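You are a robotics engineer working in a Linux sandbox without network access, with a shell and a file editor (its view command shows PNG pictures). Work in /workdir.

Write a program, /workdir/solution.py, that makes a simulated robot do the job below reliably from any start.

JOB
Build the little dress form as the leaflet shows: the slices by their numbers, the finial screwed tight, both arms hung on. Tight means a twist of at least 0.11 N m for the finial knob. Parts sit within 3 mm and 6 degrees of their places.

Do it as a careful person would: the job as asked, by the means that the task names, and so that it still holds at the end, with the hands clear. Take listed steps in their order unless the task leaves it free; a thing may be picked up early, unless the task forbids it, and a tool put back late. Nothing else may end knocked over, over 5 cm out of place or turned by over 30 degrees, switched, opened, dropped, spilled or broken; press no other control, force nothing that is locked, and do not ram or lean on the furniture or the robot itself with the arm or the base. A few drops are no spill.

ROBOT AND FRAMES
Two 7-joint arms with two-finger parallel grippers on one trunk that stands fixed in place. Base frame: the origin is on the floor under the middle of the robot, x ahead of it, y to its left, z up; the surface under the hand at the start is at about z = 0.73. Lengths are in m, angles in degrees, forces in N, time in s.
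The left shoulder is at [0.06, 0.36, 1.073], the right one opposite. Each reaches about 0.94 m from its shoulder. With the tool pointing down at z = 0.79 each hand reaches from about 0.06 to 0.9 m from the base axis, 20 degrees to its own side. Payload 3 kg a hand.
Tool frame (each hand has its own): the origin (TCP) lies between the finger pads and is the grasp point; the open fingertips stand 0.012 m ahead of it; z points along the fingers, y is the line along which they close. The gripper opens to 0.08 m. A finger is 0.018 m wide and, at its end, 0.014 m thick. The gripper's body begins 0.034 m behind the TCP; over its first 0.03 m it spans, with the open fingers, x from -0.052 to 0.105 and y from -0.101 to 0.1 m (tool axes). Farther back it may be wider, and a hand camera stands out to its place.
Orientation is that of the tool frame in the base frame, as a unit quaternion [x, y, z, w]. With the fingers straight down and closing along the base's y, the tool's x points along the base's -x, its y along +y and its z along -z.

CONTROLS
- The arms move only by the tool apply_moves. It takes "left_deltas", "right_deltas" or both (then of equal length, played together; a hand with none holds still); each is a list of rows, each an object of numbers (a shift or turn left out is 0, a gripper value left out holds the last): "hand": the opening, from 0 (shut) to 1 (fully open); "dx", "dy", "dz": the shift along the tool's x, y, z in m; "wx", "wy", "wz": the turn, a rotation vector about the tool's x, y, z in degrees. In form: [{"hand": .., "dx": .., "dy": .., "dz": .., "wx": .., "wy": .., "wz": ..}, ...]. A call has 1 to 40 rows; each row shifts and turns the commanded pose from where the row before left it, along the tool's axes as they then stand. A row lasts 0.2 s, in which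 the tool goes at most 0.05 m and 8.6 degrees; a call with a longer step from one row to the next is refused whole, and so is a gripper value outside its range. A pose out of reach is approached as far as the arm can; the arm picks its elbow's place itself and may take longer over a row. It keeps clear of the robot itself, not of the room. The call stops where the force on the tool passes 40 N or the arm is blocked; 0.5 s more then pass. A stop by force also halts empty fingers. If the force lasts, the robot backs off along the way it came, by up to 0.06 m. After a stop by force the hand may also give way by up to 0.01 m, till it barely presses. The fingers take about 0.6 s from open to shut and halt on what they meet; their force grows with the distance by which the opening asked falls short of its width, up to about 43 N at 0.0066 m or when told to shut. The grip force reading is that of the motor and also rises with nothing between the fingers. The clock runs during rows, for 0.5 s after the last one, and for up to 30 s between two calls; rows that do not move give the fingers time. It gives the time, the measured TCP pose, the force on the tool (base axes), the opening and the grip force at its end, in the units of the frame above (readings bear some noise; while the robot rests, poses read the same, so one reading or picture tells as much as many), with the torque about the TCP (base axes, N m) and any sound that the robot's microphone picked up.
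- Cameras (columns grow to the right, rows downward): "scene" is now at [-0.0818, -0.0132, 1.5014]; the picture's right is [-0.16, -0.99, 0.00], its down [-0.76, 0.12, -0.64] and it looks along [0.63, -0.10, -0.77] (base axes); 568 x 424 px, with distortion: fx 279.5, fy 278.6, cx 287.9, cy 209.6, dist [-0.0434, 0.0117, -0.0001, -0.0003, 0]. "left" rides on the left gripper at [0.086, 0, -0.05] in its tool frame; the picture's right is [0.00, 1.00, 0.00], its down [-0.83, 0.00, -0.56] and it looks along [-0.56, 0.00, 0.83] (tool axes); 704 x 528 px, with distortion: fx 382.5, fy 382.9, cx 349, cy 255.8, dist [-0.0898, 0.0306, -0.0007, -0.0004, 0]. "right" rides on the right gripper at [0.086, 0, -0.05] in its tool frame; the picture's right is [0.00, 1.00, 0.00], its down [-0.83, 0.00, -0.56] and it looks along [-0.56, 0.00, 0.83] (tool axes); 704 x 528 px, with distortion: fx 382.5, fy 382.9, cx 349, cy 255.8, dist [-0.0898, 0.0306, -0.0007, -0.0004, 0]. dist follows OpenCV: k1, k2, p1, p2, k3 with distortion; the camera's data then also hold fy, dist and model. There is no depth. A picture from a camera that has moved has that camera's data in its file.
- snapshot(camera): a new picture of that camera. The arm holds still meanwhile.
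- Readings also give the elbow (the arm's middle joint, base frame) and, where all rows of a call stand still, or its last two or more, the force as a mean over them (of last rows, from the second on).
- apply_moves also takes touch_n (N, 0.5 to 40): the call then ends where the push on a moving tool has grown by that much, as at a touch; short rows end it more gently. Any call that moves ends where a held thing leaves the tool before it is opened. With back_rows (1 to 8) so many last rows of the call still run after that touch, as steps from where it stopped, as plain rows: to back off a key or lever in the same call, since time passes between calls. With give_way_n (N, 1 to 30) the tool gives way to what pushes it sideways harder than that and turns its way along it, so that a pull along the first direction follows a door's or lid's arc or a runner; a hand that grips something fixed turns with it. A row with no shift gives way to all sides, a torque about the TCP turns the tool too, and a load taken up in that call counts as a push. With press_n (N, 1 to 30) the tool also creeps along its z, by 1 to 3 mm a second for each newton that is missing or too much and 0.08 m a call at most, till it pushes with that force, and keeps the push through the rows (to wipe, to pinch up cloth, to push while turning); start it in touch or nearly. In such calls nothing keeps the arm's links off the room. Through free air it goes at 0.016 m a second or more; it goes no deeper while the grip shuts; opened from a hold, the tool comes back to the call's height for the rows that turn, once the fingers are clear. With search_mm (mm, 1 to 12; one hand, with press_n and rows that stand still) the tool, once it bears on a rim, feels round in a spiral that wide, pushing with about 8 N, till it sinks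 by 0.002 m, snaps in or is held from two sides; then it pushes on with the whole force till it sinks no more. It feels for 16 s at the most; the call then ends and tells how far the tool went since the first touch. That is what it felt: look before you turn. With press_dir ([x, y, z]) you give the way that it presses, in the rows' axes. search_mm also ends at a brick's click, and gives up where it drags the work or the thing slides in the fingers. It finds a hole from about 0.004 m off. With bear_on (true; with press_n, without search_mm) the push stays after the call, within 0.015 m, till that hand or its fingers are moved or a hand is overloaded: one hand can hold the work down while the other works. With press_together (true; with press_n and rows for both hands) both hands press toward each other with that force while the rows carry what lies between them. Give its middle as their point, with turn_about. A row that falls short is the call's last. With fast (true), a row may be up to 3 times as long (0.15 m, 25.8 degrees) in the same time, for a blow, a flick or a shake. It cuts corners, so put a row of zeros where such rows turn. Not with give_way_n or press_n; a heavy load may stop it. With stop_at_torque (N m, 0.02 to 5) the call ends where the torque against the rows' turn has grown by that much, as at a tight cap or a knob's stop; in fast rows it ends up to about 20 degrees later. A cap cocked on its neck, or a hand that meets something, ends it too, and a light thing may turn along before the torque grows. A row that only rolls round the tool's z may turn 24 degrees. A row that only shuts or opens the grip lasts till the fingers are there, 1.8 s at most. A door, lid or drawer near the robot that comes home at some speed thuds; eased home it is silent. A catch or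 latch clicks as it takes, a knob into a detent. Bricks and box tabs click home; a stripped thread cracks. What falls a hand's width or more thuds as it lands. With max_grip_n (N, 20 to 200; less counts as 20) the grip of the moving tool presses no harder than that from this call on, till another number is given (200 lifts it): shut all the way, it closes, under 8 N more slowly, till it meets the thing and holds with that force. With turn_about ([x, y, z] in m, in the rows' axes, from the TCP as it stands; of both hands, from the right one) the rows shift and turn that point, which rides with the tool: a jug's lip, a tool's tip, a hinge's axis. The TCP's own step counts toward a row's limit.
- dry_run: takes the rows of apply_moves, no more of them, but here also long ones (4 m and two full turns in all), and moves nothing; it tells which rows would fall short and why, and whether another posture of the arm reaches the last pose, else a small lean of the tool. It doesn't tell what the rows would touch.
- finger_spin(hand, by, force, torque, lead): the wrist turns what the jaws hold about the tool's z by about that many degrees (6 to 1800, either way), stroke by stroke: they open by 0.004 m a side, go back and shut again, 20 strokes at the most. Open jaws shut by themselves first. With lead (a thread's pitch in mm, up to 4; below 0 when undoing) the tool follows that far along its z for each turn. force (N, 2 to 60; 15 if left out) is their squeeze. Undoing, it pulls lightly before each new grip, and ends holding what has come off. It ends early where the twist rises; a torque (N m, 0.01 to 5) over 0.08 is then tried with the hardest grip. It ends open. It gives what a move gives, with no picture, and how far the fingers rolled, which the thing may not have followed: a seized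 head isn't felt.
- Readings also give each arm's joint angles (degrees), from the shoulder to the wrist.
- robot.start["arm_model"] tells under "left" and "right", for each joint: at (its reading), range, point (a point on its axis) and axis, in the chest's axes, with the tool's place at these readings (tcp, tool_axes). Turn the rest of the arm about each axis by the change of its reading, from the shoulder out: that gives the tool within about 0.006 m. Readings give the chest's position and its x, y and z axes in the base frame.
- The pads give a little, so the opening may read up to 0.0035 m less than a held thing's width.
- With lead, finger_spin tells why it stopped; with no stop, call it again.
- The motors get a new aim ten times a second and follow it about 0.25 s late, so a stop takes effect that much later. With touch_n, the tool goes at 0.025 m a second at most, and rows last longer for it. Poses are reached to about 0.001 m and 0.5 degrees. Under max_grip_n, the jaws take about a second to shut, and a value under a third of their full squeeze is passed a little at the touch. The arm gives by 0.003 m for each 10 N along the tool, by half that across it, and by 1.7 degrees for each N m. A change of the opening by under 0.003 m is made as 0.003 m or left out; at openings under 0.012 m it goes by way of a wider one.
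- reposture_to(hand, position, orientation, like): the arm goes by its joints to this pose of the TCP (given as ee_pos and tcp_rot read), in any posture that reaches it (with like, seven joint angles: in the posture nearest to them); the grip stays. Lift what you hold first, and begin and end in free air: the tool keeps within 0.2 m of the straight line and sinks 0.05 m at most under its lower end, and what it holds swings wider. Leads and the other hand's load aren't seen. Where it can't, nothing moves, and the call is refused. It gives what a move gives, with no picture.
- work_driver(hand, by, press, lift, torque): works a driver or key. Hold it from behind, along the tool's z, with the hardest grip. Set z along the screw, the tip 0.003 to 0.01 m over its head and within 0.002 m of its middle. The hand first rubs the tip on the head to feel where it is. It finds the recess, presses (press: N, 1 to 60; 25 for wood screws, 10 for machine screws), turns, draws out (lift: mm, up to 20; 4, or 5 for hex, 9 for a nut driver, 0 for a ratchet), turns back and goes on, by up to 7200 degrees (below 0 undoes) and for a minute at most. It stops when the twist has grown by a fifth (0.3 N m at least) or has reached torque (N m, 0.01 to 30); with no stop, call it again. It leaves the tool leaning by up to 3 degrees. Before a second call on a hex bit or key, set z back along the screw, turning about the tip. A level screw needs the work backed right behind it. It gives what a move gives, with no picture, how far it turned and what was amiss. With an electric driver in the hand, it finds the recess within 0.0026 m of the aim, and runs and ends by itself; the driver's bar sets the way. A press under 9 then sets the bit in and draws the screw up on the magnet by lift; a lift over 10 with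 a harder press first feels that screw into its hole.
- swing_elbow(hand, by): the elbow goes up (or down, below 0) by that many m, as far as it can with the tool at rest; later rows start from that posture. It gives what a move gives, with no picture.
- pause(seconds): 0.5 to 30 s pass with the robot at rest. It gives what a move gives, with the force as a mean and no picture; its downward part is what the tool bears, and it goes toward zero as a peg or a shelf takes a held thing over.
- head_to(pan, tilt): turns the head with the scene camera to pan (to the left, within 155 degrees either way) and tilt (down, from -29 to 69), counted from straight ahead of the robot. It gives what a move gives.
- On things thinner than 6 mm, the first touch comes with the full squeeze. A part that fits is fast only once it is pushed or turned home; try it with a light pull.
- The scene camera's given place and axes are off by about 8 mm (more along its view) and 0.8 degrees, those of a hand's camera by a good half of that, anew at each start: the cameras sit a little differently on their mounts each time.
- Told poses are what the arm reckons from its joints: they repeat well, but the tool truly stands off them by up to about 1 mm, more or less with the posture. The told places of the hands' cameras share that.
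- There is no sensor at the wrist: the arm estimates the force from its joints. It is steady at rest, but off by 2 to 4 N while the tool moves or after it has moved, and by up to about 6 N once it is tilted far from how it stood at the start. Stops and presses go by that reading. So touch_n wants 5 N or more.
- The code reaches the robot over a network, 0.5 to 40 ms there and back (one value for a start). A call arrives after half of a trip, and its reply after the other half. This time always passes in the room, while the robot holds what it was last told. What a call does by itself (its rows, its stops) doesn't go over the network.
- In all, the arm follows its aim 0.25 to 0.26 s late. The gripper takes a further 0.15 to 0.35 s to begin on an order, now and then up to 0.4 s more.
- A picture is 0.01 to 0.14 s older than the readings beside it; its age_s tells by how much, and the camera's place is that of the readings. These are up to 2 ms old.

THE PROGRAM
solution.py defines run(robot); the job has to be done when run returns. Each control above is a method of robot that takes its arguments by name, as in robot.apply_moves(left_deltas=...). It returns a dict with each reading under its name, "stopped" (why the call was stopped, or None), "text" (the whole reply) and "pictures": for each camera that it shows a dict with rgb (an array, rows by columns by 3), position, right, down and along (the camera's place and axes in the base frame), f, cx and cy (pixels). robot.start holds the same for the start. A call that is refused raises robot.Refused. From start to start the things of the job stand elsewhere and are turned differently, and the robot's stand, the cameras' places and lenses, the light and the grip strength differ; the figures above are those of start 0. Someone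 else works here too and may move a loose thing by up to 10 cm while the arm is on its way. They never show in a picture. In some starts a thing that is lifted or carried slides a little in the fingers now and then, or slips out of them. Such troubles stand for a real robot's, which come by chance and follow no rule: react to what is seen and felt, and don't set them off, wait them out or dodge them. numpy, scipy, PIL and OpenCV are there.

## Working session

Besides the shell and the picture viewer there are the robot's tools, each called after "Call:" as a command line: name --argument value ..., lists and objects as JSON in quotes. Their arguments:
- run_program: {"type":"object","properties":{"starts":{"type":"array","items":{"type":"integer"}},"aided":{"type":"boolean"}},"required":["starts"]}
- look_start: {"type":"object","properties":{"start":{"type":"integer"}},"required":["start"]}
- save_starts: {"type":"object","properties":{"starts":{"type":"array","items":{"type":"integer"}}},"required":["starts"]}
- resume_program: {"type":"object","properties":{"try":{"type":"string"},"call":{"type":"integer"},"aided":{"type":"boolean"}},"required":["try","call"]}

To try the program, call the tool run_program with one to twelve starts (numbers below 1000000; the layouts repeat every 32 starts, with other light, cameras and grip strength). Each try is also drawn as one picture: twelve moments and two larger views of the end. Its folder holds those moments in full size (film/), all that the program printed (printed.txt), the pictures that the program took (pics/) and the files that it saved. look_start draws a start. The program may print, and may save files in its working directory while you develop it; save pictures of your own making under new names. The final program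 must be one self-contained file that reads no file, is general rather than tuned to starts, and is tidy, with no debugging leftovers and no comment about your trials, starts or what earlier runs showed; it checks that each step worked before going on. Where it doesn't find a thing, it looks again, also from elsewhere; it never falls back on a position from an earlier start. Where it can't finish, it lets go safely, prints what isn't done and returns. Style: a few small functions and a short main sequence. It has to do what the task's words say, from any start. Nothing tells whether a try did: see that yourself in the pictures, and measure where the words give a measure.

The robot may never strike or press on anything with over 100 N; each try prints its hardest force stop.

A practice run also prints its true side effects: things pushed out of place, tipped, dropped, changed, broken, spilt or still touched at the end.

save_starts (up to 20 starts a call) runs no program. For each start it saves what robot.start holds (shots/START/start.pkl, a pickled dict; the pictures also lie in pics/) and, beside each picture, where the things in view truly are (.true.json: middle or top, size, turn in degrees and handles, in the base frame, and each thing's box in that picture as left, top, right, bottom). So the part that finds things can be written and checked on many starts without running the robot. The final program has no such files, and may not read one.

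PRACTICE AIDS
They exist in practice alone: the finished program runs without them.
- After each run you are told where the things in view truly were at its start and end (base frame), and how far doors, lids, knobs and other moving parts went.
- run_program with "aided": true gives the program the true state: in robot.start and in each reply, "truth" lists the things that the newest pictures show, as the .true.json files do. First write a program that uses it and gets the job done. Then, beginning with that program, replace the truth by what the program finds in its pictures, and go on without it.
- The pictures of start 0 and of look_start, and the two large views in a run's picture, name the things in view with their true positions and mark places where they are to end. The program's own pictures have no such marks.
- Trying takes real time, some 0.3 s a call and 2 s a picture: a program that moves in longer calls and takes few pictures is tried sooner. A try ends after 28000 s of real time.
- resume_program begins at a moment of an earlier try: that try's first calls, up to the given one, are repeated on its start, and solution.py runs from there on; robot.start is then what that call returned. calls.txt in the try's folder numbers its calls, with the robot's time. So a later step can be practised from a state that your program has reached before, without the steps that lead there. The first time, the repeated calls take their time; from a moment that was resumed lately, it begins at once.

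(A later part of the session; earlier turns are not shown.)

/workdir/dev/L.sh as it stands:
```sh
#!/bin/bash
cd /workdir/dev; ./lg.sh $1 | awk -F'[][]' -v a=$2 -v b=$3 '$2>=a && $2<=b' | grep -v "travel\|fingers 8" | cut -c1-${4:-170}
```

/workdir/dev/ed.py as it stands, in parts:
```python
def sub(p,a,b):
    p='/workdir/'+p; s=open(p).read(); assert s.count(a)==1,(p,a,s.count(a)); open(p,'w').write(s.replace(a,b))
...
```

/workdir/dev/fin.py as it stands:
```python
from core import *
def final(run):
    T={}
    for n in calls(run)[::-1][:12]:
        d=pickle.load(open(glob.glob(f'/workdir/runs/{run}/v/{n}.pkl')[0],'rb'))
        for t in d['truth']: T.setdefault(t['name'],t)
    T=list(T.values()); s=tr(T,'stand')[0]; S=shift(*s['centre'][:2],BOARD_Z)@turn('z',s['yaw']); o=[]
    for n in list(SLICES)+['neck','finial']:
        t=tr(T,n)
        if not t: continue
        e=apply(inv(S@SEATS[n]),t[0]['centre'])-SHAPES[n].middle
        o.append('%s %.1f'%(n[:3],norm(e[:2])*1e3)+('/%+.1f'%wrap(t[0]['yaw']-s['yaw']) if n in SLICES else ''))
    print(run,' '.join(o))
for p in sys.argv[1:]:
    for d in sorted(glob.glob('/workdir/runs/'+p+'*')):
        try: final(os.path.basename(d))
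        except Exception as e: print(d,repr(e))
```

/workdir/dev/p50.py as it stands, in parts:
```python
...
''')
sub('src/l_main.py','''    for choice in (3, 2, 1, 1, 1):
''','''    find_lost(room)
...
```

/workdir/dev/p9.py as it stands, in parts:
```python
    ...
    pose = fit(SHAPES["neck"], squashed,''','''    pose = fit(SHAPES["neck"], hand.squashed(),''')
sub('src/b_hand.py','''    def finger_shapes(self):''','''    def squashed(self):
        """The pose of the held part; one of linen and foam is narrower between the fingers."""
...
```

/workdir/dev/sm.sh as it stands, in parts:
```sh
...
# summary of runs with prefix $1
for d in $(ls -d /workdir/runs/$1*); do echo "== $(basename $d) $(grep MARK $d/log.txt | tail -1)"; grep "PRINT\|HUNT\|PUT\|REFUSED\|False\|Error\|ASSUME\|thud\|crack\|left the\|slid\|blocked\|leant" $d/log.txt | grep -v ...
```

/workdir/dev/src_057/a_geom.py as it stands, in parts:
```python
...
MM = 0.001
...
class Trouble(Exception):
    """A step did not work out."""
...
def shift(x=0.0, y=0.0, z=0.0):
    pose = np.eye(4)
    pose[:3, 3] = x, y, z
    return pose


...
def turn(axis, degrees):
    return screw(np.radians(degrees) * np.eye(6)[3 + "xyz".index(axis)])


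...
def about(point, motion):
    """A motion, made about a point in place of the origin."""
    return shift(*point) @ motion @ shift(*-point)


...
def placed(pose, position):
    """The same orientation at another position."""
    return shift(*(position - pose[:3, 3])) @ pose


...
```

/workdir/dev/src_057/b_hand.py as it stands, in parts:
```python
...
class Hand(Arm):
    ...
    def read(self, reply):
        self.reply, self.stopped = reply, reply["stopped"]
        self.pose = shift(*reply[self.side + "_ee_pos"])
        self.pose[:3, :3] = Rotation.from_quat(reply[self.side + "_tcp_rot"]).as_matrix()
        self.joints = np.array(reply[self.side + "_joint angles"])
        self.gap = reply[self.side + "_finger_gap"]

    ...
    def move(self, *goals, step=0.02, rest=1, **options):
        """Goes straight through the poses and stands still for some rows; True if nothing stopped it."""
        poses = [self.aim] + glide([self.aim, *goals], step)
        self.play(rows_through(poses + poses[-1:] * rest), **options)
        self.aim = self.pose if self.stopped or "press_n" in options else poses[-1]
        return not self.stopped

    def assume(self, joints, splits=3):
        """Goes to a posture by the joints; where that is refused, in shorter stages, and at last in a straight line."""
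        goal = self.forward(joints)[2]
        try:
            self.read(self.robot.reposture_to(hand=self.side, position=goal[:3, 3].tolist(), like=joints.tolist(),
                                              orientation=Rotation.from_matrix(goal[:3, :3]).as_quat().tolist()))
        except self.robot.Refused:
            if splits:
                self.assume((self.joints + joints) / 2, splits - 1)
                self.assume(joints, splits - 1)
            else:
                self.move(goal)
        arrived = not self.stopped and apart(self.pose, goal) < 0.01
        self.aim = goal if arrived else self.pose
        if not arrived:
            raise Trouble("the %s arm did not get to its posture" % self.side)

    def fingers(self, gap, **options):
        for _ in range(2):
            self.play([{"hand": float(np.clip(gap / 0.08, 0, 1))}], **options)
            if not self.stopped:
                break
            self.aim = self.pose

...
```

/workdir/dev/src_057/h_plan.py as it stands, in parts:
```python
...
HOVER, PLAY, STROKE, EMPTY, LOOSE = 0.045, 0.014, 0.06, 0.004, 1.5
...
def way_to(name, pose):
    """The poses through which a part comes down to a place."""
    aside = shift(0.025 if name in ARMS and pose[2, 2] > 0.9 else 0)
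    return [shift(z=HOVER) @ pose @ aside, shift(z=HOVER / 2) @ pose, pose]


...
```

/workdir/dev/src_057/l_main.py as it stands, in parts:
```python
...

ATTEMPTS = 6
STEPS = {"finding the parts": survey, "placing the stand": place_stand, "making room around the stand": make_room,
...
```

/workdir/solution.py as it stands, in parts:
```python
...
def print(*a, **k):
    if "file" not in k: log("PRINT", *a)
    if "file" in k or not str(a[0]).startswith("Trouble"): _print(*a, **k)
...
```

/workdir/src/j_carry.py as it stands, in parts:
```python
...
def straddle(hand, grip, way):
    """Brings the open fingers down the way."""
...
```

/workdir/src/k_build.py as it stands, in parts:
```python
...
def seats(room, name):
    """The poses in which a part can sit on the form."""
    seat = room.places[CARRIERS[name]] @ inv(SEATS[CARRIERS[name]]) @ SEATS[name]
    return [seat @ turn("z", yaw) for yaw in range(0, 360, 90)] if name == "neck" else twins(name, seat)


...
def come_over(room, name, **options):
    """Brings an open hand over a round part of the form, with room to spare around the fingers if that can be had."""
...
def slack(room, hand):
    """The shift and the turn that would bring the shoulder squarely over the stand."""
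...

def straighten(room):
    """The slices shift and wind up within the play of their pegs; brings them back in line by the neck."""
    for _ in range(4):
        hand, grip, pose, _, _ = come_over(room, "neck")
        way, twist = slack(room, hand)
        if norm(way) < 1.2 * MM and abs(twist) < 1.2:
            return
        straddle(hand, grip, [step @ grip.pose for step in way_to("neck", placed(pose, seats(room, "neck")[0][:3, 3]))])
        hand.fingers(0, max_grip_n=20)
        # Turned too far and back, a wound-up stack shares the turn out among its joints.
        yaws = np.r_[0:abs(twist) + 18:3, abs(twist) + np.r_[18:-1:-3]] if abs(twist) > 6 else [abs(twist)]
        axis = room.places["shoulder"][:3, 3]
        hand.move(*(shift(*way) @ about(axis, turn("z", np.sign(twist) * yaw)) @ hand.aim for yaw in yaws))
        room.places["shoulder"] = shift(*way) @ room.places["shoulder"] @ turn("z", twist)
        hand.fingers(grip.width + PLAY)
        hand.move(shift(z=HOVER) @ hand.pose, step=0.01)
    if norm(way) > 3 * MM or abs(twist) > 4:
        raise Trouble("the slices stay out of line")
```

```bash
cd /workdir; for s in 214 220 303 306 307 300 308 309 310 311 312 313; do echo "== $s $(grep -E 'CATCH-NO [-0-9]|CAUGHT' runs/059_start$s/log.txt | tr '\n' ' ') $(awk '/CATCH-YES/{p=1} p&&/judge neck with/{if($6>b){b=$6;l=$0}} /CAUGHT/{print l; p=0}' runs/059_start$s/log.txt | cut -c1-70)"; grep -E "SLACK|STEP.*(arm|straight)" runs/059_start$s/log.txt | sed 's/.*STEP.*/|/; s/.*SLACK//; s/ -\?0\. \?\]/]/' | tr '\n' ' ' | tr -s ' '; echo; grep -E "PRINT" runs/059_start$s/log.txt | grep -v "is built"; done; cd dev; python3 fin.py 059
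```

```text
== 214 [436] CATCH-NO 0.1 [442] CAUGHT True  [441]   judge neck with disc 0.59 [-1.27  0.42 -0.4  -0.01 -0.    0.  
| [-0.8 -1.7] 14.8 [-0.3 -0.3] 0.4 | [ 0.4 -0.6] 0.2 | [-0.1 1.2] 0.6 [-0.1 0.9] 0.7 
== 220 [506] CATCH-NO 1.0 [512] CAUGHT True  [511]   judge neck with disc 0.32 [0.42 1.86 0.08 0.01 0.02 0.  ] 
| [ 0.4 -0.8] 14.6 [ 0. -0.1] 1.2 [ 0.3 -0.3] 0.6 | [ 0.5 -0.5] 0.7 | [-0.1 0.1] 3.4 [ 0. -0.1] 3.0 [ 0. 0.3] 2.6 [ 0.1 -0.3] 1.9 
[576] PRINT Trouble: the right arm did not get to its posture
== 303 [472] CATCH-NO 0.4 [478] CAUGHT True  [477]   judge neck with disc 0.52 [-2.04 -1.39 -0.44 -0.    0.01 -0.  
| [ 0.5 -0.3] 14.7 [-0.4 -0.1] 0.6 | [-0.9 -0.5] 0.5 | [ 0.2 0.1] -1.2 [-0.4 0.3] -0.9 
== 306 [717] CATCH-NO 0.1 [723] CAUGHT True  [722]   judge neck with disc 0.62 [ 0.03  1.19 -1.21 -0.   -0.01 -0.  
| [-0.6 -1.5] 14.5 [ 0.3 -0.6] 1.1 | [-0.4 -0.6] 0.3 | [ 0.6 -0.8] 0.3 
[66] PRINT Trouble: the right arm did not get to its posture
[292] PRINT Trouble: the rib is not in the fingers
[433] PRINT Trouble: the left arm did not get to its posture
[470] PRINT Trouble: the neck cannot be brought to its seat
[561] PRINT Trouble: the right arm did not get to its posture
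[593] PRINT Trouble: the right arm did not get to its posture
== 307 [454] CATCH-NO 1.0 [460] CAUGHT True  [459]   judge neck with disc 0.19 [-0.37  0.25  0.   -0.   -0.   -0.  
| [-0.8 -2.5] 15.1 [-1. 0.1] 1.8 [-0.7 -0.2] 1.8 [-0.8 -0.4] 2.0 | [-0.5 -0.7] 1.5 [-0.4 -0.8] 1.0 | [-0.3 -0.2] 1.4 [-0.9 -0.4] 1.4 [-0.4 -0. ] 1.1 
== 300 [550] CATCH-NO -0.3 [556] CAUGHT True  [555]   judge neck with disc 0.60 [-0.26 -1.11 -0.33 -0.   -0.01 -0.  
| [-2.2 1.9] 15.0 [ 1.1 -0.6] 0.4 [ 0.6 0. ] 0.2 | [ 0.8 -0.2] 0.9 | [ 0.8 -0.5] 1.2 
[385] PRINT Trouble: the right arm did not get to its posture
== 308 [530] CATCH-NO 0.4 [536] CAUGHT True  [535]   judge neck with disc 0.55 [-0.91 -0.8  -1.38 -0.   -0.01  0.  
| [-1.1 -1.4] 15.6 [-0. 0.3] -0.2 | [ 0.2 -0.4] 0.1 | [ 0.2 -0.7] 0.3 
[90] PRINT Trouble: the right arm did not get to its posture
== 309 [470] CATCH-NO 0.1 [476] CAUGHT True  [475]   judge neck with disc 0.49 [-0.67  0.89  0.93 -0.03 -0.01  0.  
| [ 0.6 -1.9] 14.7 [-0. -0.6] 1.0 [-0.7 -0.7] 1.1 | [-0.3 -0. ] 0.2 | [-0.2 -0. ] 0.0 
[536] PRINT Trouble: the right arm did not get to its posture
== 310 [475] CATCH-NO 0.3 [481] CAUGHT True  [480]   judge neck with disc 0.66 [-1.06  1.92 -0.67 -0.01 -0.    0.  
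| [-0.1 -1.3] 14.7 [-0.1 0.2] 1.0 [-0.2 0.6] 1.0 [-0.1 0.5] 0.9 | [-0.6 -0.9] -0.6 | [-1. -1.2] -0.9 [-1. -1.1] -0.7 [-1.2 -0.7] -0.3 [-1.2 -0.7] -0.2 
[309] PRINT Trouble: the right arm did not get to its posture
[543] PRINT Trouble: the right arm did not get to its posture
[582] PRINT Trouble: the first arm is not in the fingers
[586] PRINT Trouble: the right arm did not get to its posture
[618] PRINT PUSH first arm
== 311 [503] CATCH-NO -0.1 [509] CAUGHT True  [508]   judge neck with disc 0.23 [ 0.53  1.48  0.42 -0.01 -0.    0.  
| [ 0.7 -1. ] 14.9 [-0.6 -0.4] 0.7 [-0.4 -0.3] 0.4 | [-2. 0.3] -0.3 [-0.9 0.3] 0.3 | [-1.2 0.6] 0.5 [-0.8 0.5] 0.1 
[231] PRINT Trouble: the left arm did not get to its posture
[569] PRINT Trouble: the first arm is not in the fingers
== 312 [534] CATCH-NO 1.9 [540] CAUGHT True  [539]   judge neck with disc 0.46 [-1.88  0.72 -0.17  0.02  0.03  0.  
| [-0.3 -0.4] 14.4 [ 0.2 -0.7] 1.4 [-0.1 -0.4] 1.3 [ 0.4 -0.6] 1.2 | [ 0.7 -0.4] 1.1 | [-0.7 -0.4] -0.0 
== 313 [519] CATCH-NO 0.3 [525] CAUGHT True  [524]   judge neck with disc 0.62 [-0.68  1.4  -0.81 -0.01 -0.   -0.  
| [ 0.6 -0.9] 14.7 [ 0.1 -0.3] 0.0 | [ 1.1 -0.5] -0.8 | [ 0.9 -0.1] 0.9 
059_start214 hem 0.5/+0.0 hip 0.5/-1.0 bel 1.0/+1.0 wai 1.1/+0.0 mid 1.0/+2.0 rib 1.4/+3.0 bus 1.4/+1.0 sho 0.5/-1.0 nec 1.0 fin 1.0
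059_start220 hem 0.9/+0.0 hip 0.9/-1.0 bel 0.4/-1.0 wai 0.7/-2.0 mid 0.9/-2.0 rib 0.5/-1.0 bus 0.5/-2.0 sho 0.6/-2.0 nec 0.0 fin 0.0
059_start300 hem 1.0/+1.0 hip 1.0/-1.0 bel 1.0/+0.0 wai 1.5/+0.0 mid 2.2/+1.0 rib 1.4/+2.0 bus 2.4/+0.0 sho 1.7/-1.0 nec 2.0 fin 2.0
059_start303 hem 0.5/+0.0 hip 0.5/-1.0 bel 0.0/-2.0 wai 1.0/-1.0 mid 1.0/+0.0 rib 0.0/+1.0 bus 1.0/+1.0 sho 1.1/+0.0 nec 1.0 fin 1.0
059_start306 hem 0.5/-1.0 hip 0.5/-2.0 bel 1.0/-2.0 wai 1.1/-1.0 mid 1.0/+0.0 rib 1.0/+1.0 bus 1.4/+0.0 sho 1.1/+0.0 nec 1.4 fin 1.4
059_start307 hem 0.6/-1.0 hip 0.6/-2.0 bel 0.2/-3.0 wai 0.8/-3.0 mid 0.3/-2.0 rib 0.1/-1.0 bus 0.1/-1.0 sho 0.5/-1.0 nec 1.0 fin 1.0
059_start308 hem 0.5/+0.0 hip 1.1/-1.0 bel 1.4/-1.0 wai 1.5/-2.0 mid 1.4/-1.0 rib 1.4/-1.0 bus 1.0/+0.0 sho 1.1/+0.0 nec 1.4 fin 1.4
059_start309 hem 0.8/+0.0 hip 0.8/-2.0 bel 0.6/-2.0 wai 0.4/-1.0 mid 0.3/+0.0 rib 0.9/+1.0 bus 0.6/+0.0 sho 0.5/-1.0 nec 1.0 fin 1.0
059_start310 hem 1.1/+1.0 hip 1.1/-1.0 bel 0.0/-1.0 wai 0.1/+0.0 mid 0.1/+0.0 rib 0.9/+0.0 bus 0.1/+0.0 sho 0.5/+0.0 nec 1.0 fin 1.0
059_start311 hem 0.1/+0.0 hip 0.9/-1.0 bel 0.4/-1.0 wai 0.7/+0.0 mid 0.9/+0.0 rib 0.3/+0.0 bus 1.2/+0.0 sho 0.7/-1.0 nec 0.0 fin 0.0
059_start312 hem 0.6/+0.0 hip 0.6/-2.0 bel 0.3/-2.0 wai 0.7/-1.0 mid 0.2/+0.0 rib 0.4/+1.0 bus 0.4/+0.0 sho 0.6/-1.0 nec 0.0 fin 0.0
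059_start313 hem 0.3/+0.0 hip 0.3/-2.0 bel 0.5/-2.0 wai 0.9/-1.0 mid 0.7/-1.0 rib 0.4/+0.0 bus 0.4/+0.0 sho 0.5/-1.0 nec 0.0 fin 0.0
```

```bash
cd /workdir/dev; python3 - <<'E'
p='/workdir/src/k_build.py'; s=open(p).read()
a=s.index('def straighten')
s=s[:a]+'''def wring(hand, axis, way, twist):
    """Shifts the gripped neck and turns it about its axis, allowing for the play of the form's joints."""
    if abs(twist) > 6:
        # Turned too far and back, a wound-up stack shares the turn out among its joints.
        yaws = np.sign(twist) * np.r_[0:abs(twist) + 18:3, abs(twist) + np.r_[18:-1:-3]]
    else:
        way, yaws = way + way.clip(-0.5 * MM, 0.5 * MM), [twist + np.clip(twist, -1.2, 1.2)]
    hand.move(*(shift(*way) @ about(axis, turn("z", yaw)) @ hand.aim for yaw in yaws))


def straighten(room):
    """The slices shift and wind up within the play of their pegs; brings them back in line by the neck."""
    for _ in range(4):
        hand, grip, pose, _, _ = come_over(room, "neck")
        way, twist = slack(room, hand)
        if norm(way) < 0.9 * MM and abs(twist) < 1.5:
            return
        shoulder = room.places["shoulder"]
        straddle(hand, grip, [step @ grip.pose for step in way_to("neck", placed(pose, seats(room, "neck")[0][:3, 3]))])
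        hand.fingers(0, max_grip_n=20)
        wring(hand, shoulder[:3, 3], way, twist)
        room.places["shoulder"] = shift(*way) @ shoulder @ turn("z", twist)
        hand.fingers(grip.width + PLAY)
        hand.move(shift(z=HOVER) @ hand.pose, step=0.01)
    if norm(way) > 3 * MM or abs(twist) > 4:
        raise Trouble("the slices stay out of line")
'''
open(p,'w').write(s)
E
./mk.sh z_dev.py e_full.py; awk 'length>120{print FILENAME": "FNR}' ../src/*.py; ./L.sh 059_start306 425 600 160 | grep -E "PRINT|TAKE|PUT|HUNT|STEP|left the tool|SEATED"; ./L.sh 059_start310 535 720 160 | grep -E "PRINT|TAKE|PUT|HUNT|STEP|left the tool|SEATED"
```

```text
[433] reposture_to heard: thud | stopped (left hand): the held thing left the tool
[433] PRINT Trouble: the left arm did not get to its posture
[435] HUNT neck
[446] HUNT neck
[453] TAKE neck right w30 tilt -7 cost 2.08
[470] PRINT Trouble: the neck cannot be brought to its seat
[472] PUT [ 0.53 -0.18 0.75] right w30 tilt -7 cost 2.25
[495] HUNT neck
[504] TAKE neck right w30 tilt 37 cost 2.06
[546] SEATED neck True
[546] STEP ['mounting the disc'] t 747
[546] TAKE disc right w29 tilt -0 cost 0.01
[561] reposture_to stopped (right hand): the held thing left the tool
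[561] PRINT Trouble: the right arm did not get to its posture
[564] HUNT disc
[572] HUNT disc
[579] TAKE disc right w29 tilt -0 cost 0.22
[593] reposture_to heard: thud | stopped (right hand): the held thing left the tool
[593] PRINT Trouble: the right arm did not get to its posture
[596] HUNT disc
[543] reposture_to heard: thud | stopped (right hand): the held thing left the tool
[543] PRINT Trouble: the right arm did not get to its posture
[546] HUNT first arm
[554] HUNT first arm
[568] TAKE first arm right w17 tilt 2 cost 2.18
[582] PRINT Trouble: the first arm is not in the fingers
[584] PUT [0.63 0.08 0.75] right w17 tilt 3 cost 2.10
[586] reposture_to heard: thud | stopped (right hand): the held thing left the tool
[586] PRINT Trouble: the right arm did not get to its posture
[589] HUNT first arm
[602] HUNT first arm
[618] PRINT PUSH first arm
[625] HUNT first arm
[636] TAKE first arm right w19 tilt -3 cost 3.61
[642] TAKE first arm right w20 tilt -3 cost 3.60
[653] PUT [0.63 0.08 0.75] right w20 tilt -0 cost 2.37
[666] TAKE first arm left w27 tilt -20 cost 3.61
```

```bash
cd /workdir/dev; python3 - <<'E'
from ed import *
sub('src/b_hand.py','''raise Trouble("the %s arm did not get to its posture" % self.side)''','''raise Trouble("the %s arm did not get to its posture (%s)" % (self.side, self.stopped or "it fell short"))''')
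sub('src/l_main.py','ATTEMPTS = 6','ATTEMPTS = 8')
E
./mk.sh; awk 'length>120{print FILENAME": "FNR}' ../solution.py; python3 -m pyflakes ../solution.py 2>&1 | head; cp -r ../src src_060; grep -n "truth\|open(\|pickle" ../solution.py; wc -l ../solution.py
```

```text
python3.13: No module named pyflakes
2053 ../solution.py
```

Call:
run_program --starts '[222,223,224,225,226,227,228,229,230,231,232,233]'

```text
start 222: the simulator could not run this start; take another

start 223: the simulator could not run this start; take another

start 224: the simulator could not run this start; take another

start 225: the simulator could not run this start; take another

start 226: the simulator could not run this start; take another

start 227: the simulator could not run this start; take another

start 228: the simulator could not run this start; take another

start 229: the simulator could not run this start; take another

start 230: the simulator could not run this start; take another

start 231: the simulator could not run this start; take another

start 232: the simulator could not run this start; take another

start 233: the simulator could not run this start; take another
```

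```bash
cd /workdir; df -h . /tmp; du -sh runs 2>/dev/null; ls runs | tail -20; ps aux --sort=-%cpu | head -8; wc -l solution.py
```

```text
Filesystem      Size  Used Avail Use% Mounted on
/dev/vda        252G   22G   60G  27% /
/dev/vda        252G   22G   60G  27% /
20G	runs
059_start306
059_start307
059_start308
059_start309
059_start310
059_start311
059_start312
059_start313
060_start222
060_start223
060_start224
060_start225
060_start226
060_start227
060_start228
060_start229
060_start230
060_start231
060_start232
060_start233
USER       PID %CPU %MEM    VSZ   RSS TTY      STAT START   TIME COMMAND
root        48  0.9  0.0      0     0 ?        S    Dec28  16:05 [kswapd0]
root         1  0.6  0.3  67716 15372 ?        S<Ll Dec28  10:31 /process_api --firecracker-init --addr 0.0.0.0:2024 --max-ws-buffer-size 32768 --block-local-connections --log-vsock-port 5002 --control-vsock-port 5001 --listen-vsock-port 2024 --tcp-readiness-only --auth-required
root     22365  0.2  0.0      0     0 ?        I    07:39   0:00 [kdamond.0]
root     21005  0.2  0.0      0     0 ?        I    05:44   0:14 [kworker/0:2-virtio_vsock]
root     22331  0.1  0.0      0     0 ?        I    07:32   0:00 [kworker/1:0-events]
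root       301  0.0  0.0      0     0 ?        I<   Dec28   1:19 [kworker/1:1H-kblockd]
2053 solution.py
```

```bash
cd /workdir; ls -la runs/060_start222 runs/060_start233; tail -5 runs/060_start222/*.txt; free -m; python3 -c "
import ast;ast.parse(open('solution.py').read());print('ok')"
```

```text
runs/060_start222:
total 128
drwxr-xr-x   4 agent agent   4096 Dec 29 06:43 .
drwxr-xr-x 221 agent agent  12288 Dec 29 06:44 ..
drwxr-xr-x   2 agent agent   4096 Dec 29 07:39 .link
drwxr-xr-x   2 agent agent   4096 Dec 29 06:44 pics
-rw-r--r--   1 agent agent      0 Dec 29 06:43 printed.txt
-rw-r--r--   1 agent agent 102409 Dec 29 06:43 solution.py

runs/060_start233:
total 128
drwxr-xr-x   4 agent agent   4096 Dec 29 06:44 .
drwxr-xr-x 221 agent agent  12288 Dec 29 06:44 ..
drwxr-xr-x   2 agent agent   4096 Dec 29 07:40 .link
drwxr-xr-x   2 agent agent   4096 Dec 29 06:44 pics
-rw-r--r--   1 agent agent      0 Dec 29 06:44 printed.txt
-rw-r--r--   1 agent agent 102409 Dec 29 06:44 solution.py
               total        used        free      shared  buff/cache   available
Mem:            3987         400        3570          13         278        3586
Swap:              0           0           0
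ok
```

Call:
run_program --starts '[234]'

```text
start 234: the program ran to its end; ended at 1156 s after 666 calls; force stops 0; side effects: none; picture: runs/061_start234/film.png
truly, at the start (base frame, m): dress form stand middle [0.727, 0.057, 0.78], turned 101.0 degrees; hem slice middle [0.684, -0.106, 0.753], turned -169.0 degrees; hip slice middle [0.543, 0.371, 0.753], turned -78.0 degrees; belly slice middle [0.62, -0.272, 0.753], turned -77.0 degrees; waist slice middle [0.703, 0.208, 0.753], turned -31.0 degrees; midriff slice middle [0.488, -0.16, 0.753], turned 40.0 degrees; rib slice middle [0.746, 0.418, 0.753], turned 159.0 degrees; bust slice middle [0.591, 0.214, 0.753], turned 123.0 degrees; shoulder slice middle [0.494, -0.253, 0.754], turned -14.0 degrees; form neck middle [0.614, 0.456, 0.759], turned -52.0 degrees; neck disc middle [0.513, 0.086, 0.749], turned -89.0 degrees; form arm middle [0.736, -0.315, 0.797], turned -89.0 degrees; form arm middle [0.733, -0.215, 0.797], turned 91.0 degrees; finial knob middle [0.501, 0.159, 0.75], turned 52.0 degrees; green work board middle [0.628, 0.088, 0.782], turned -89.0 degrees; dress form leaflet middle [0.958, 0.115, 0.863], turned -102.0 degrees
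truly, at the end (base frame, m): dress form stand middle [0.659, 0.039, 0.78], turned 125.0 degrees; hem slice middle [0.657, 0.038, 0.828], turned 126.0 degrees; hip slice middle [0.657, 0.038, 0.848], turned 124.0 degrees; belly slice middle [0.657, 0.038, 0.868], turned 124.0 degrees; waist slice middle [0.659, 0.039, 0.888], turned 124.0 degrees; midriff slice middle [0.661, 0.04, 0.908], turned 126.0 degrees; rib slice middle [0.662, 0.041, 0.927], turned 127.0 degrees; bust slice middle [0.662, 0.041, 0.947], turned 127.0 degrees; shoulder slice middle [0.659, 0.039, 0.968], turned 126.0 degrees; form neck middle [0.659, 0.038, 0.993], turned -57.0 degrees; neck disc middle [0.659, 0.039, 1.002], turned -87.0 degrees; form arm middle [0.687, -0.002, 0.936], turned -54.0 degrees; form arm middle [0.63, 0.078, 0.936], turned 126.0 degrees; finial knob middle [0.659, 0.038, 1.019], turned 128.0 degrees
The dress form is built.
```

View /workdir/runs/061_start234/film.png

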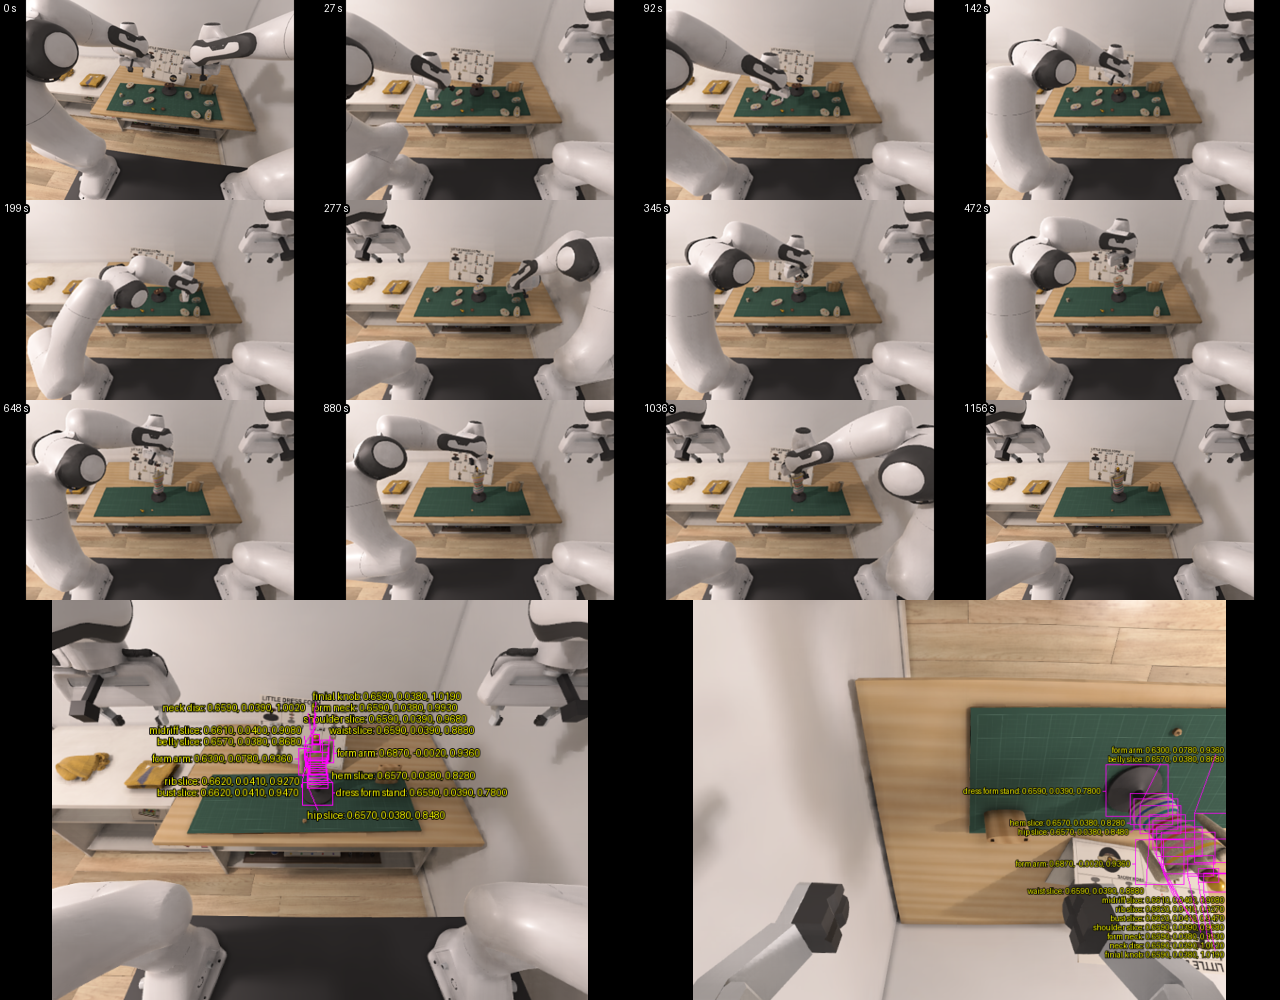

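Call:
run_program --starts '[235,236,237,238,239,240]'

```text
start 235: the program ran to its end; ended at 1254 s after 738 calls; force stops 0; side effects: none; picture: runs/062_start235/film.png
truly, at the start (base frame, m): dress form stand middle [0.517, -0.027, 0.78], turned 18.0 degrees; hem slice middle [0.531, -0.206, 0.753], turned 72.0 degrees; hip slice middle [0.348, 0.438, 0.753], turned -102.0 degrees; belly slice middle [0.447, -0.376, 0.753], turned -112.0 degrees; waist slice middle [0.528, 0.138, 0.753], turned 152.0 degrees; midriff slice middle [0.3, -0.22, 0.753], turned 170.0 degrees; rib slice middle [0.58, 0.358, 0.753], turned -167.0 degrees; bust slice middle [0.441, 0.311, 0.753], turned -88.0 degrees; shoulder slice middle [0.319, -0.336, 0.754], turned 89.0 degrees; form neck middle [0.262, -0.099, 0.759], turned -83.0 degrees; neck disc middle [0.307, 0.003, 0.749], turned -92.0 degrees; form arm middle [0.508, -0.409, 0.797], turned -92.0 degrees; form arm middle [0.511, -0.309, 0.797], turned 88.0 degrees; finial knob middle [0.403, 0.14, 0.75], turned 79.0 degrees; dress form leaflet middle [0.764, -0.021, 0.863], turned -83.0 degrees; green work board middle [0.422, -0.001, 0.782], turned -92.0 degrees
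truly, at the end (base frame, m): dress form stand middle [0.517, -0.027, 0.78], turned 18.0 degrees; hem slice middle [0.516, -0.026, 0.828], turned 19.0 degrees; hip slice middle [0.516, -0.026, 0.848], turned 18.0 degrees; belly slice middle [0.517, -0.026, 0.868], turned 18.0 degrees; waist slice middle [0.517, -0.028, 0.888], turned 17.0 degrees; midriff slice middle [0.517, -0.03, 0.908], turned 18.0 degrees; rib slice middle [0.517, -0.031, 0.927], turned 18.0 degrees; bust slice middle [0.518, -0.031, 0.947], turned 18.0 degrees; shoulder slice middle [0.517, -0.027, 0.968], turned 18.0 degrees; form neck middle [0.517, -0.027, 0.993], turned -72.0 degrees; neck disc middle [0.517, -0.027, 1.002], turned -123.0 degrees; form arm middle [0.469, -0.042, 0.936], turned -162.0 degrees; form arm middle [0.563, -0.012, 0.936], turned 18.0 degrees; finial knob middle [0.517, -0.027, 1.019], turned 117.0 degrees
Trouble: the left arm did not get to its posture (stopped (left hand): the held thing left the tool; the commanded pose is now the measured one)
The dress form is built.

start 236: the program ran to its end; ended at 1100 s after 609 calls; force stops 0; side effects: none; picture: runs/062_start236/film.png
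truly, at the start (base frame, m): dress form stand middle [0.74, -0.031, 0.78], turned -14.0 degrees; hem slice middle [0.814, -0.17, 0.753], turned -147.0 degrees; hip slice middle [0.568, 0.275, 0.753], turned -11.0 degrees; belly slice middle [0.733, -0.371, 0.753], turned -74.0 degrees; waist slice middle [0.804, 0.235, 0.753], turned -110.0 degrees; midriff slice middle [0.661, -0.227, 0.753], turned -163.0 degrees; rib slice middle [0.794, 0.408, 0.753], turned -51.0 degrees; bust slice middle [0.718, 0.233, 0.753], turned -101.0 degrees; shoulder slice middle [0.638, -0.339, 0.754], turned -90.0 degrees; form neck middle [0.852, 0.144, 0.759], turned 68.0 degrees; neck disc middle [0.612, 0.0, 0.749], turned -89.0 degrees; form arm middle [0.835, -0.4, 0.797], turned -89.0 degrees; form arm middle [0.832, -0.3, 0.797], turned 91.0 degrees; finial knob middle [0.565, -0.022, 0.75], turned -43.0 degrees; green work board middle [0.727, 0.003, 0.782], turned -89.0 degrees
truly, at the end (base frame, m): dress form stand middle [0.625, 0.12, 0.78], turned -40.0 degrees; hem slice middle [0.626, 0.121, 0.828], turned -39.0 degrees; hip slice middle [0.626, 0.121, 0.848], turned -40.0 degrees; belly slice middle [0.625, 0.12, 0.868], turned -39.0 degrees; waist slice middle [0.624, 0.119, 0.888], turned -40.0 degrees; midriff slice middle [0.623, 0.118, 0.907], turned -39.0 degrees; rib slice middle [0.622, 0.117, 0.927], turned -39.0 degrees; bust slice middle [0.622, 0.118, 0.947], turned -40.0 degrees; shoulder slice middle [0.624, 0.12, 0.968], turned -41.0 degrees; form neck middle [0.624, 0.121, 0.993], turned 136.0 degrees; neck disc middle [0.624, 0.12, 1.002], turned -61.0 degrees; form arm middle [0.587, 0.153, 0.936], turned 139.0 degrees; form arm middle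 [0.661, 0.088, 0.936], turned -41.0 degrees; finial knob middle [0.624, 0.121, 1.019], turned -157.0 degrees
The dress form is built.

start 237: the program ran to its end; ended at 1227 s after 700 calls; force stops 0; side effects: none; picture: runs/062_start237/film.png
truly, at the start (base frame, m): dress form stand middle [0.634, 0.033, 0.78], turned -91.0 degrees; hem slice middle [0.692, -0.161, 0.753], turned 153.0 degrees; hip slice middle [0.432, 0.401, 0.753], turned 142.0 degrees; belly slice middle [0.621, -0.349, 0.753], turned -2.0 degrees; waist slice middle [0.69, 0.306, 0.753], turned 1.0 degrees; midriff slice middle [0.489, -0.22, 0.753], turned -28.0 degrees; rib slice middle [0.632, 0.436, 0.753], turned -57.0 degrees; bust slice middle [0.595, 0.196, 0.753], turned 88.0 degrees; shoulder slice middle [0.488, -0.348, 0.754], turned 80.0 degrees; form neck middle [0.475, 0.207, 0.759], turned -167.0 degrees; neck disc middle [0.469, 0.041, 0.749], turned -90.0 degrees; form arm middle [0.686, -0.364, 0.797], turned -90.0 degrees; form arm middle [0.685, -0.264, 0.797], turned 90.0 degrees; finial knob middle [0.6, -0.11, 0.75], turned 148.0 degrees; green work board middle [0.584, 0.041, 0.782], turned -90.0 degrees
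truly, at the end (base frame, m): dress form stand middle [0.634, -0.009, 0.78], turned -91.0 degrees; hem slice middle [0.635, -0.009, 0.828], turned -91.0 degrees; hip slice middle [0.635, -0.009, 0.848], turned -93.0 degrees; belly slice middle [0.634, -0.009, 0.868], turned -93.0 degrees; waist slice middle [0.632, -0.009, 0.888], turned -93.0 degrees; midriff slice middle [0.63, -0.009, 0.908], turned -92.0 degrees; rib slice middle [0.629, -0.01, 0.927], turned -91.0 degrees; bust slice middle [0.629, -0.009, 0.947], turned -91.0 degrees; shoulder slice middle [0.633, -0.01, 0.968], turned -91.0 degrees; form neck middle [0.633, -0.01, 0.993], turned 178.0 degrees; neck disc middle [0.633, -0.01, 1.002], turned -108.0 degrees; form arm middle [0.634, 0.039, 0.936], turned 89.0 degrees; form arm middle [0.632, -0.059, 0.936], turned -91.0 degrees; finial knob middle [0.633, -0.01, 1.019], turned -174.0 degrees
The dress form is built.

start 238: the program ran to its end; ended at 1127 s after 599 calls; force stops 0; side effects: none; picture: runs/062_start238/film.png
truly, at the start (base frame, m): dress form stand middle [0.615, -0.153, 0.78], turned 75.0 degrees; hem slice middle [0.693, -0.303, 0.753], turned -50.0 degrees; hip slice middle [0.453, 0.229, 0.753], turned -162.0 degrees; belly slice middle [0.528, -0.458, 0.753], turned 88.0 degrees; waist slice middle [0.699, 0.108, 0.753], turned 80.0 degrees; midriff slice middle [0.429, -0.326, 0.753], turned 82.0 degrees; rib slice middle [0.604, 0.231, 0.753], turned 32.0 degrees; bust slice middle [0.57, 0.03, 0.753], turned 108.0 degrees; shoulder slice middle [0.425, -0.489, 0.754], turned 86.0 degrees; form neck middle [0.547, -0.274, 0.759], turned 0.0 degrees; neck disc middle [0.454, -0.11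, 0.749], turned -89.0 degrees; form arm middle [0.675, -0.512, 0.797], turned -89.0 degrees; form arm middle [0.673, -0.412, 0.797], turned 91.0 degrees; finial knob middle [0.49, -0.179, 0.75], turned 136.0 degrees; green work board middle [0.569, -0.109, 0.782], turned -89.0 degrees
truly, at the end (base frame, m): dress form stand middle [0.615, -0.153, 0.78], turned 75.0 degrees; hem slice middle [0.614, -0.153, 0.828], turned 75.0 degrees; hip slice middle [0.614, -0.153, 0.848], turned 73.0 degrees; belly slice middle [0.614, -0.153, 0.868], turned 73.0 degrees; waist slice middle [0.616, -0.153, 0.888], turned 73.0 degrees; midriff slice middle [0.618, -0.154, 0.908], turned 74.0 degrees; rib slice middle [0.619, -0.154, 0.927], turned 75.0 degrees; bust slice middle [0.619, -0.154, 0.947], turned 76.0 degrees; shoulder slice middle [0.615, -0.154, 0.968], turned 75.0 degrees; form neck middle [0.615, -0.153, 0.993], turned -18.0 degrees; neck disc middle [0.615, -0.153, 1.002], turned -94.0 degrees; form arm middle [0.602, -0.201, 0.936], turned -105.0 degrees; form arm middle [0.627, -0.106, 0.936], turned 75.0 degrees; finial knob middle [0.615, -0.153, 1.019], turned -67.0 degrees
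The dress form is built.

start 239: the program ran to its end; ended at 1165 s after 688 calls; force stops 0; side effects: none; picture: runs/062_start239/film.png
truly, at the start (base frame, m): dress form stand middle [0.541, -0.047, 0.78], turned 0.0 degrees; hem slice middle [0.64, -0.312, 0.753], turned -15.0 degrees; hip slice middle [0.414, 0.164, 0.753], turned 177.0 degrees; belly slice middle [0.552, -0.477, 0.753], turned -122.0 degrees; waist slice middle [0.661, 0.07, 0.753], turned -53.0 degrees; midriff slice middle [0.455, -0.344, 0.753], turned -130.0 degrees; rib slice middle [0.689, 0.277, 0.752], turned -173.0 degrees; bust slice middle [0.532, 0.091, 0.753], turned -18.0 degrees; shoulder slice middle [0.401, -0.477, 0.754], turned -19.0 degrees; form neck middle [0.656, 0.205, 0.759], turned 16.0 degrees; neck disc middle [0.406, -0.105, 0.749], turned -90.0 degrees; form arm middle [0.623, -0.509, 0.797], turned -90.0 degrees; form arm middle [0.622, -0.409, 0.797], turned 90.0 degrees; finial knob middle [0.368, -0.031, 0.75], turned 25.0 degrees; dress form leaflet middle [0.839, -0.06, 0.863], turned -86.0 degrees; green work board middle [0.521, -0.104, 0.782], turned -90.0 degrees
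truly, at the end (base frame, m): dress form stand middle [0.541, -0.047, 0.78], turned 0.0 degrees; hem slice middle [0.542, -0.045, 0.828], turned 0.0 degrees; hip slice middle [0.542, -0.045, 0.848], turned -2.0 degrees; belly slice middle [0.542, -0.045, 0.868], turned -2.0 degrees; waist slice middle [0.542, -0.048, 0.888], turned -3.0 degrees; midriff slice middle [0.542, -0.05, 0.907], turned -1.0 degrees; rib slice middle [0.542, -0.051, 0.927], turned 0.0 degrees; bust slice middle [0.542, -0.051, 0.947], turned 0.0 degrees; shoulder slice middle [0.542, -0.047, 0.968], turned -1.0 degrees; form neck middle [0.542, -0.047, 0.993], turned -2.0 degrees; neck disc middle [0.541, -0.047, 1.002], turned -90.0 degrees; form arm middle [0.492, -0.047, 0.936], turned 179.0 degrees; form arm middle [0.591, -0.047, 0.936], turned -1.0 degrees; finial knob middle [0.542, -0.047, 1.019], turned 112.0 degrees
The dress form is built.

start 240: the program ran to its end; ended at 1436 s after 809 calls; force stops 0; side effects: none; picture: runs/062_start240/film.png
truly, at the start (base frame, m): dress form stand middle [0.536, -0.091, 0.78], turned 149.0 degrees; hem slice middle [0.615, -0.286, 0.753], turned 14.0 degrees; hip slice middle [0.415, 0.214, 0.753], turned -12.0 degrees; belly slice middle [0.538, -0.434, 0.753], turned 83.0 degrees; waist slice middle [0.591, 0.066, 0.753], turned -173.0 degrees; midriff slice middle [0.385, -0.359, 0.753], turned 1.0 degrees; rib slice middle [0.576, 0.298, 0.753], turned -103.0 degrees; bust slice middle [0.484, 0.113, 0.753], turned 157.0 degrees; shoulder slice middle [0.431, -0.461, 0.754], turned -127.0 degrees; form neck middle [0.67, -0.108, 0.759], turned 54.0 degrees; neck disc middle [0.402, -0.114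, 0.749], turned -90.0 degrees; form arm middle [0.617, -0.519, 0.797], turned -90.0 degrees; form arm middle [0.616, -0.419, 0.797], turned 90.0 degrees; finial knob middle [0.787, -0.375, 0.741], turned 172.0 degrees; green work board middle [0.517, -0.114, 0.782], turned -90.0 degrees
truly, at the end (base frame, m): dress form stand middle [0.536, -0.091, 0.78], turned 149.0 degrees; hem slice middle [0.536, -0.093, 0.828], turned 147.0 degrees; hip slice middle [0.536, -0.093, 0.848], turned 146.0 degrees; belly slice middle [0.536, -0.092, 0.868], turned 145.0 degrees; waist slice middle [0.537, -0.091, 0.888], turned 145.0 degrees; midriff slice middle [0.538, -0.089, 0.908], turned 146.0 degrees; rib slice middle [0.539, -0.089, 0.927], turned 147.0 degrees; bust slice middle [0.539, -0.089, 0.947], turned 147.0 degrees; shoulder slice middle [0.536, -0.091, 0.968], turned 147.0 degrees; form neck middle [0.536, -0.092, 0.993], turned 59.0 degrees; neck disc middle [0.536, -0.092, 1.002], turned -104.0 degrees; form arm middle [0.577, -0.119, 0.936], turned -33.0 degrees; form arm middle [0.495, -0.065, 0.936], turned 147.0 degrees; finial knob middle [0.536, -0.092, 1.019], turned -4.0 degrees
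Trouble: the rib is not in the fingers
Trouble: the right arm did not get to its posture (stopped (right hand): the held thing left the tool; the commanded pose is now the measured one)
Trouble: the finial did not go into its place
Trouble: the finial could not be taken up
The dress form is built.
```

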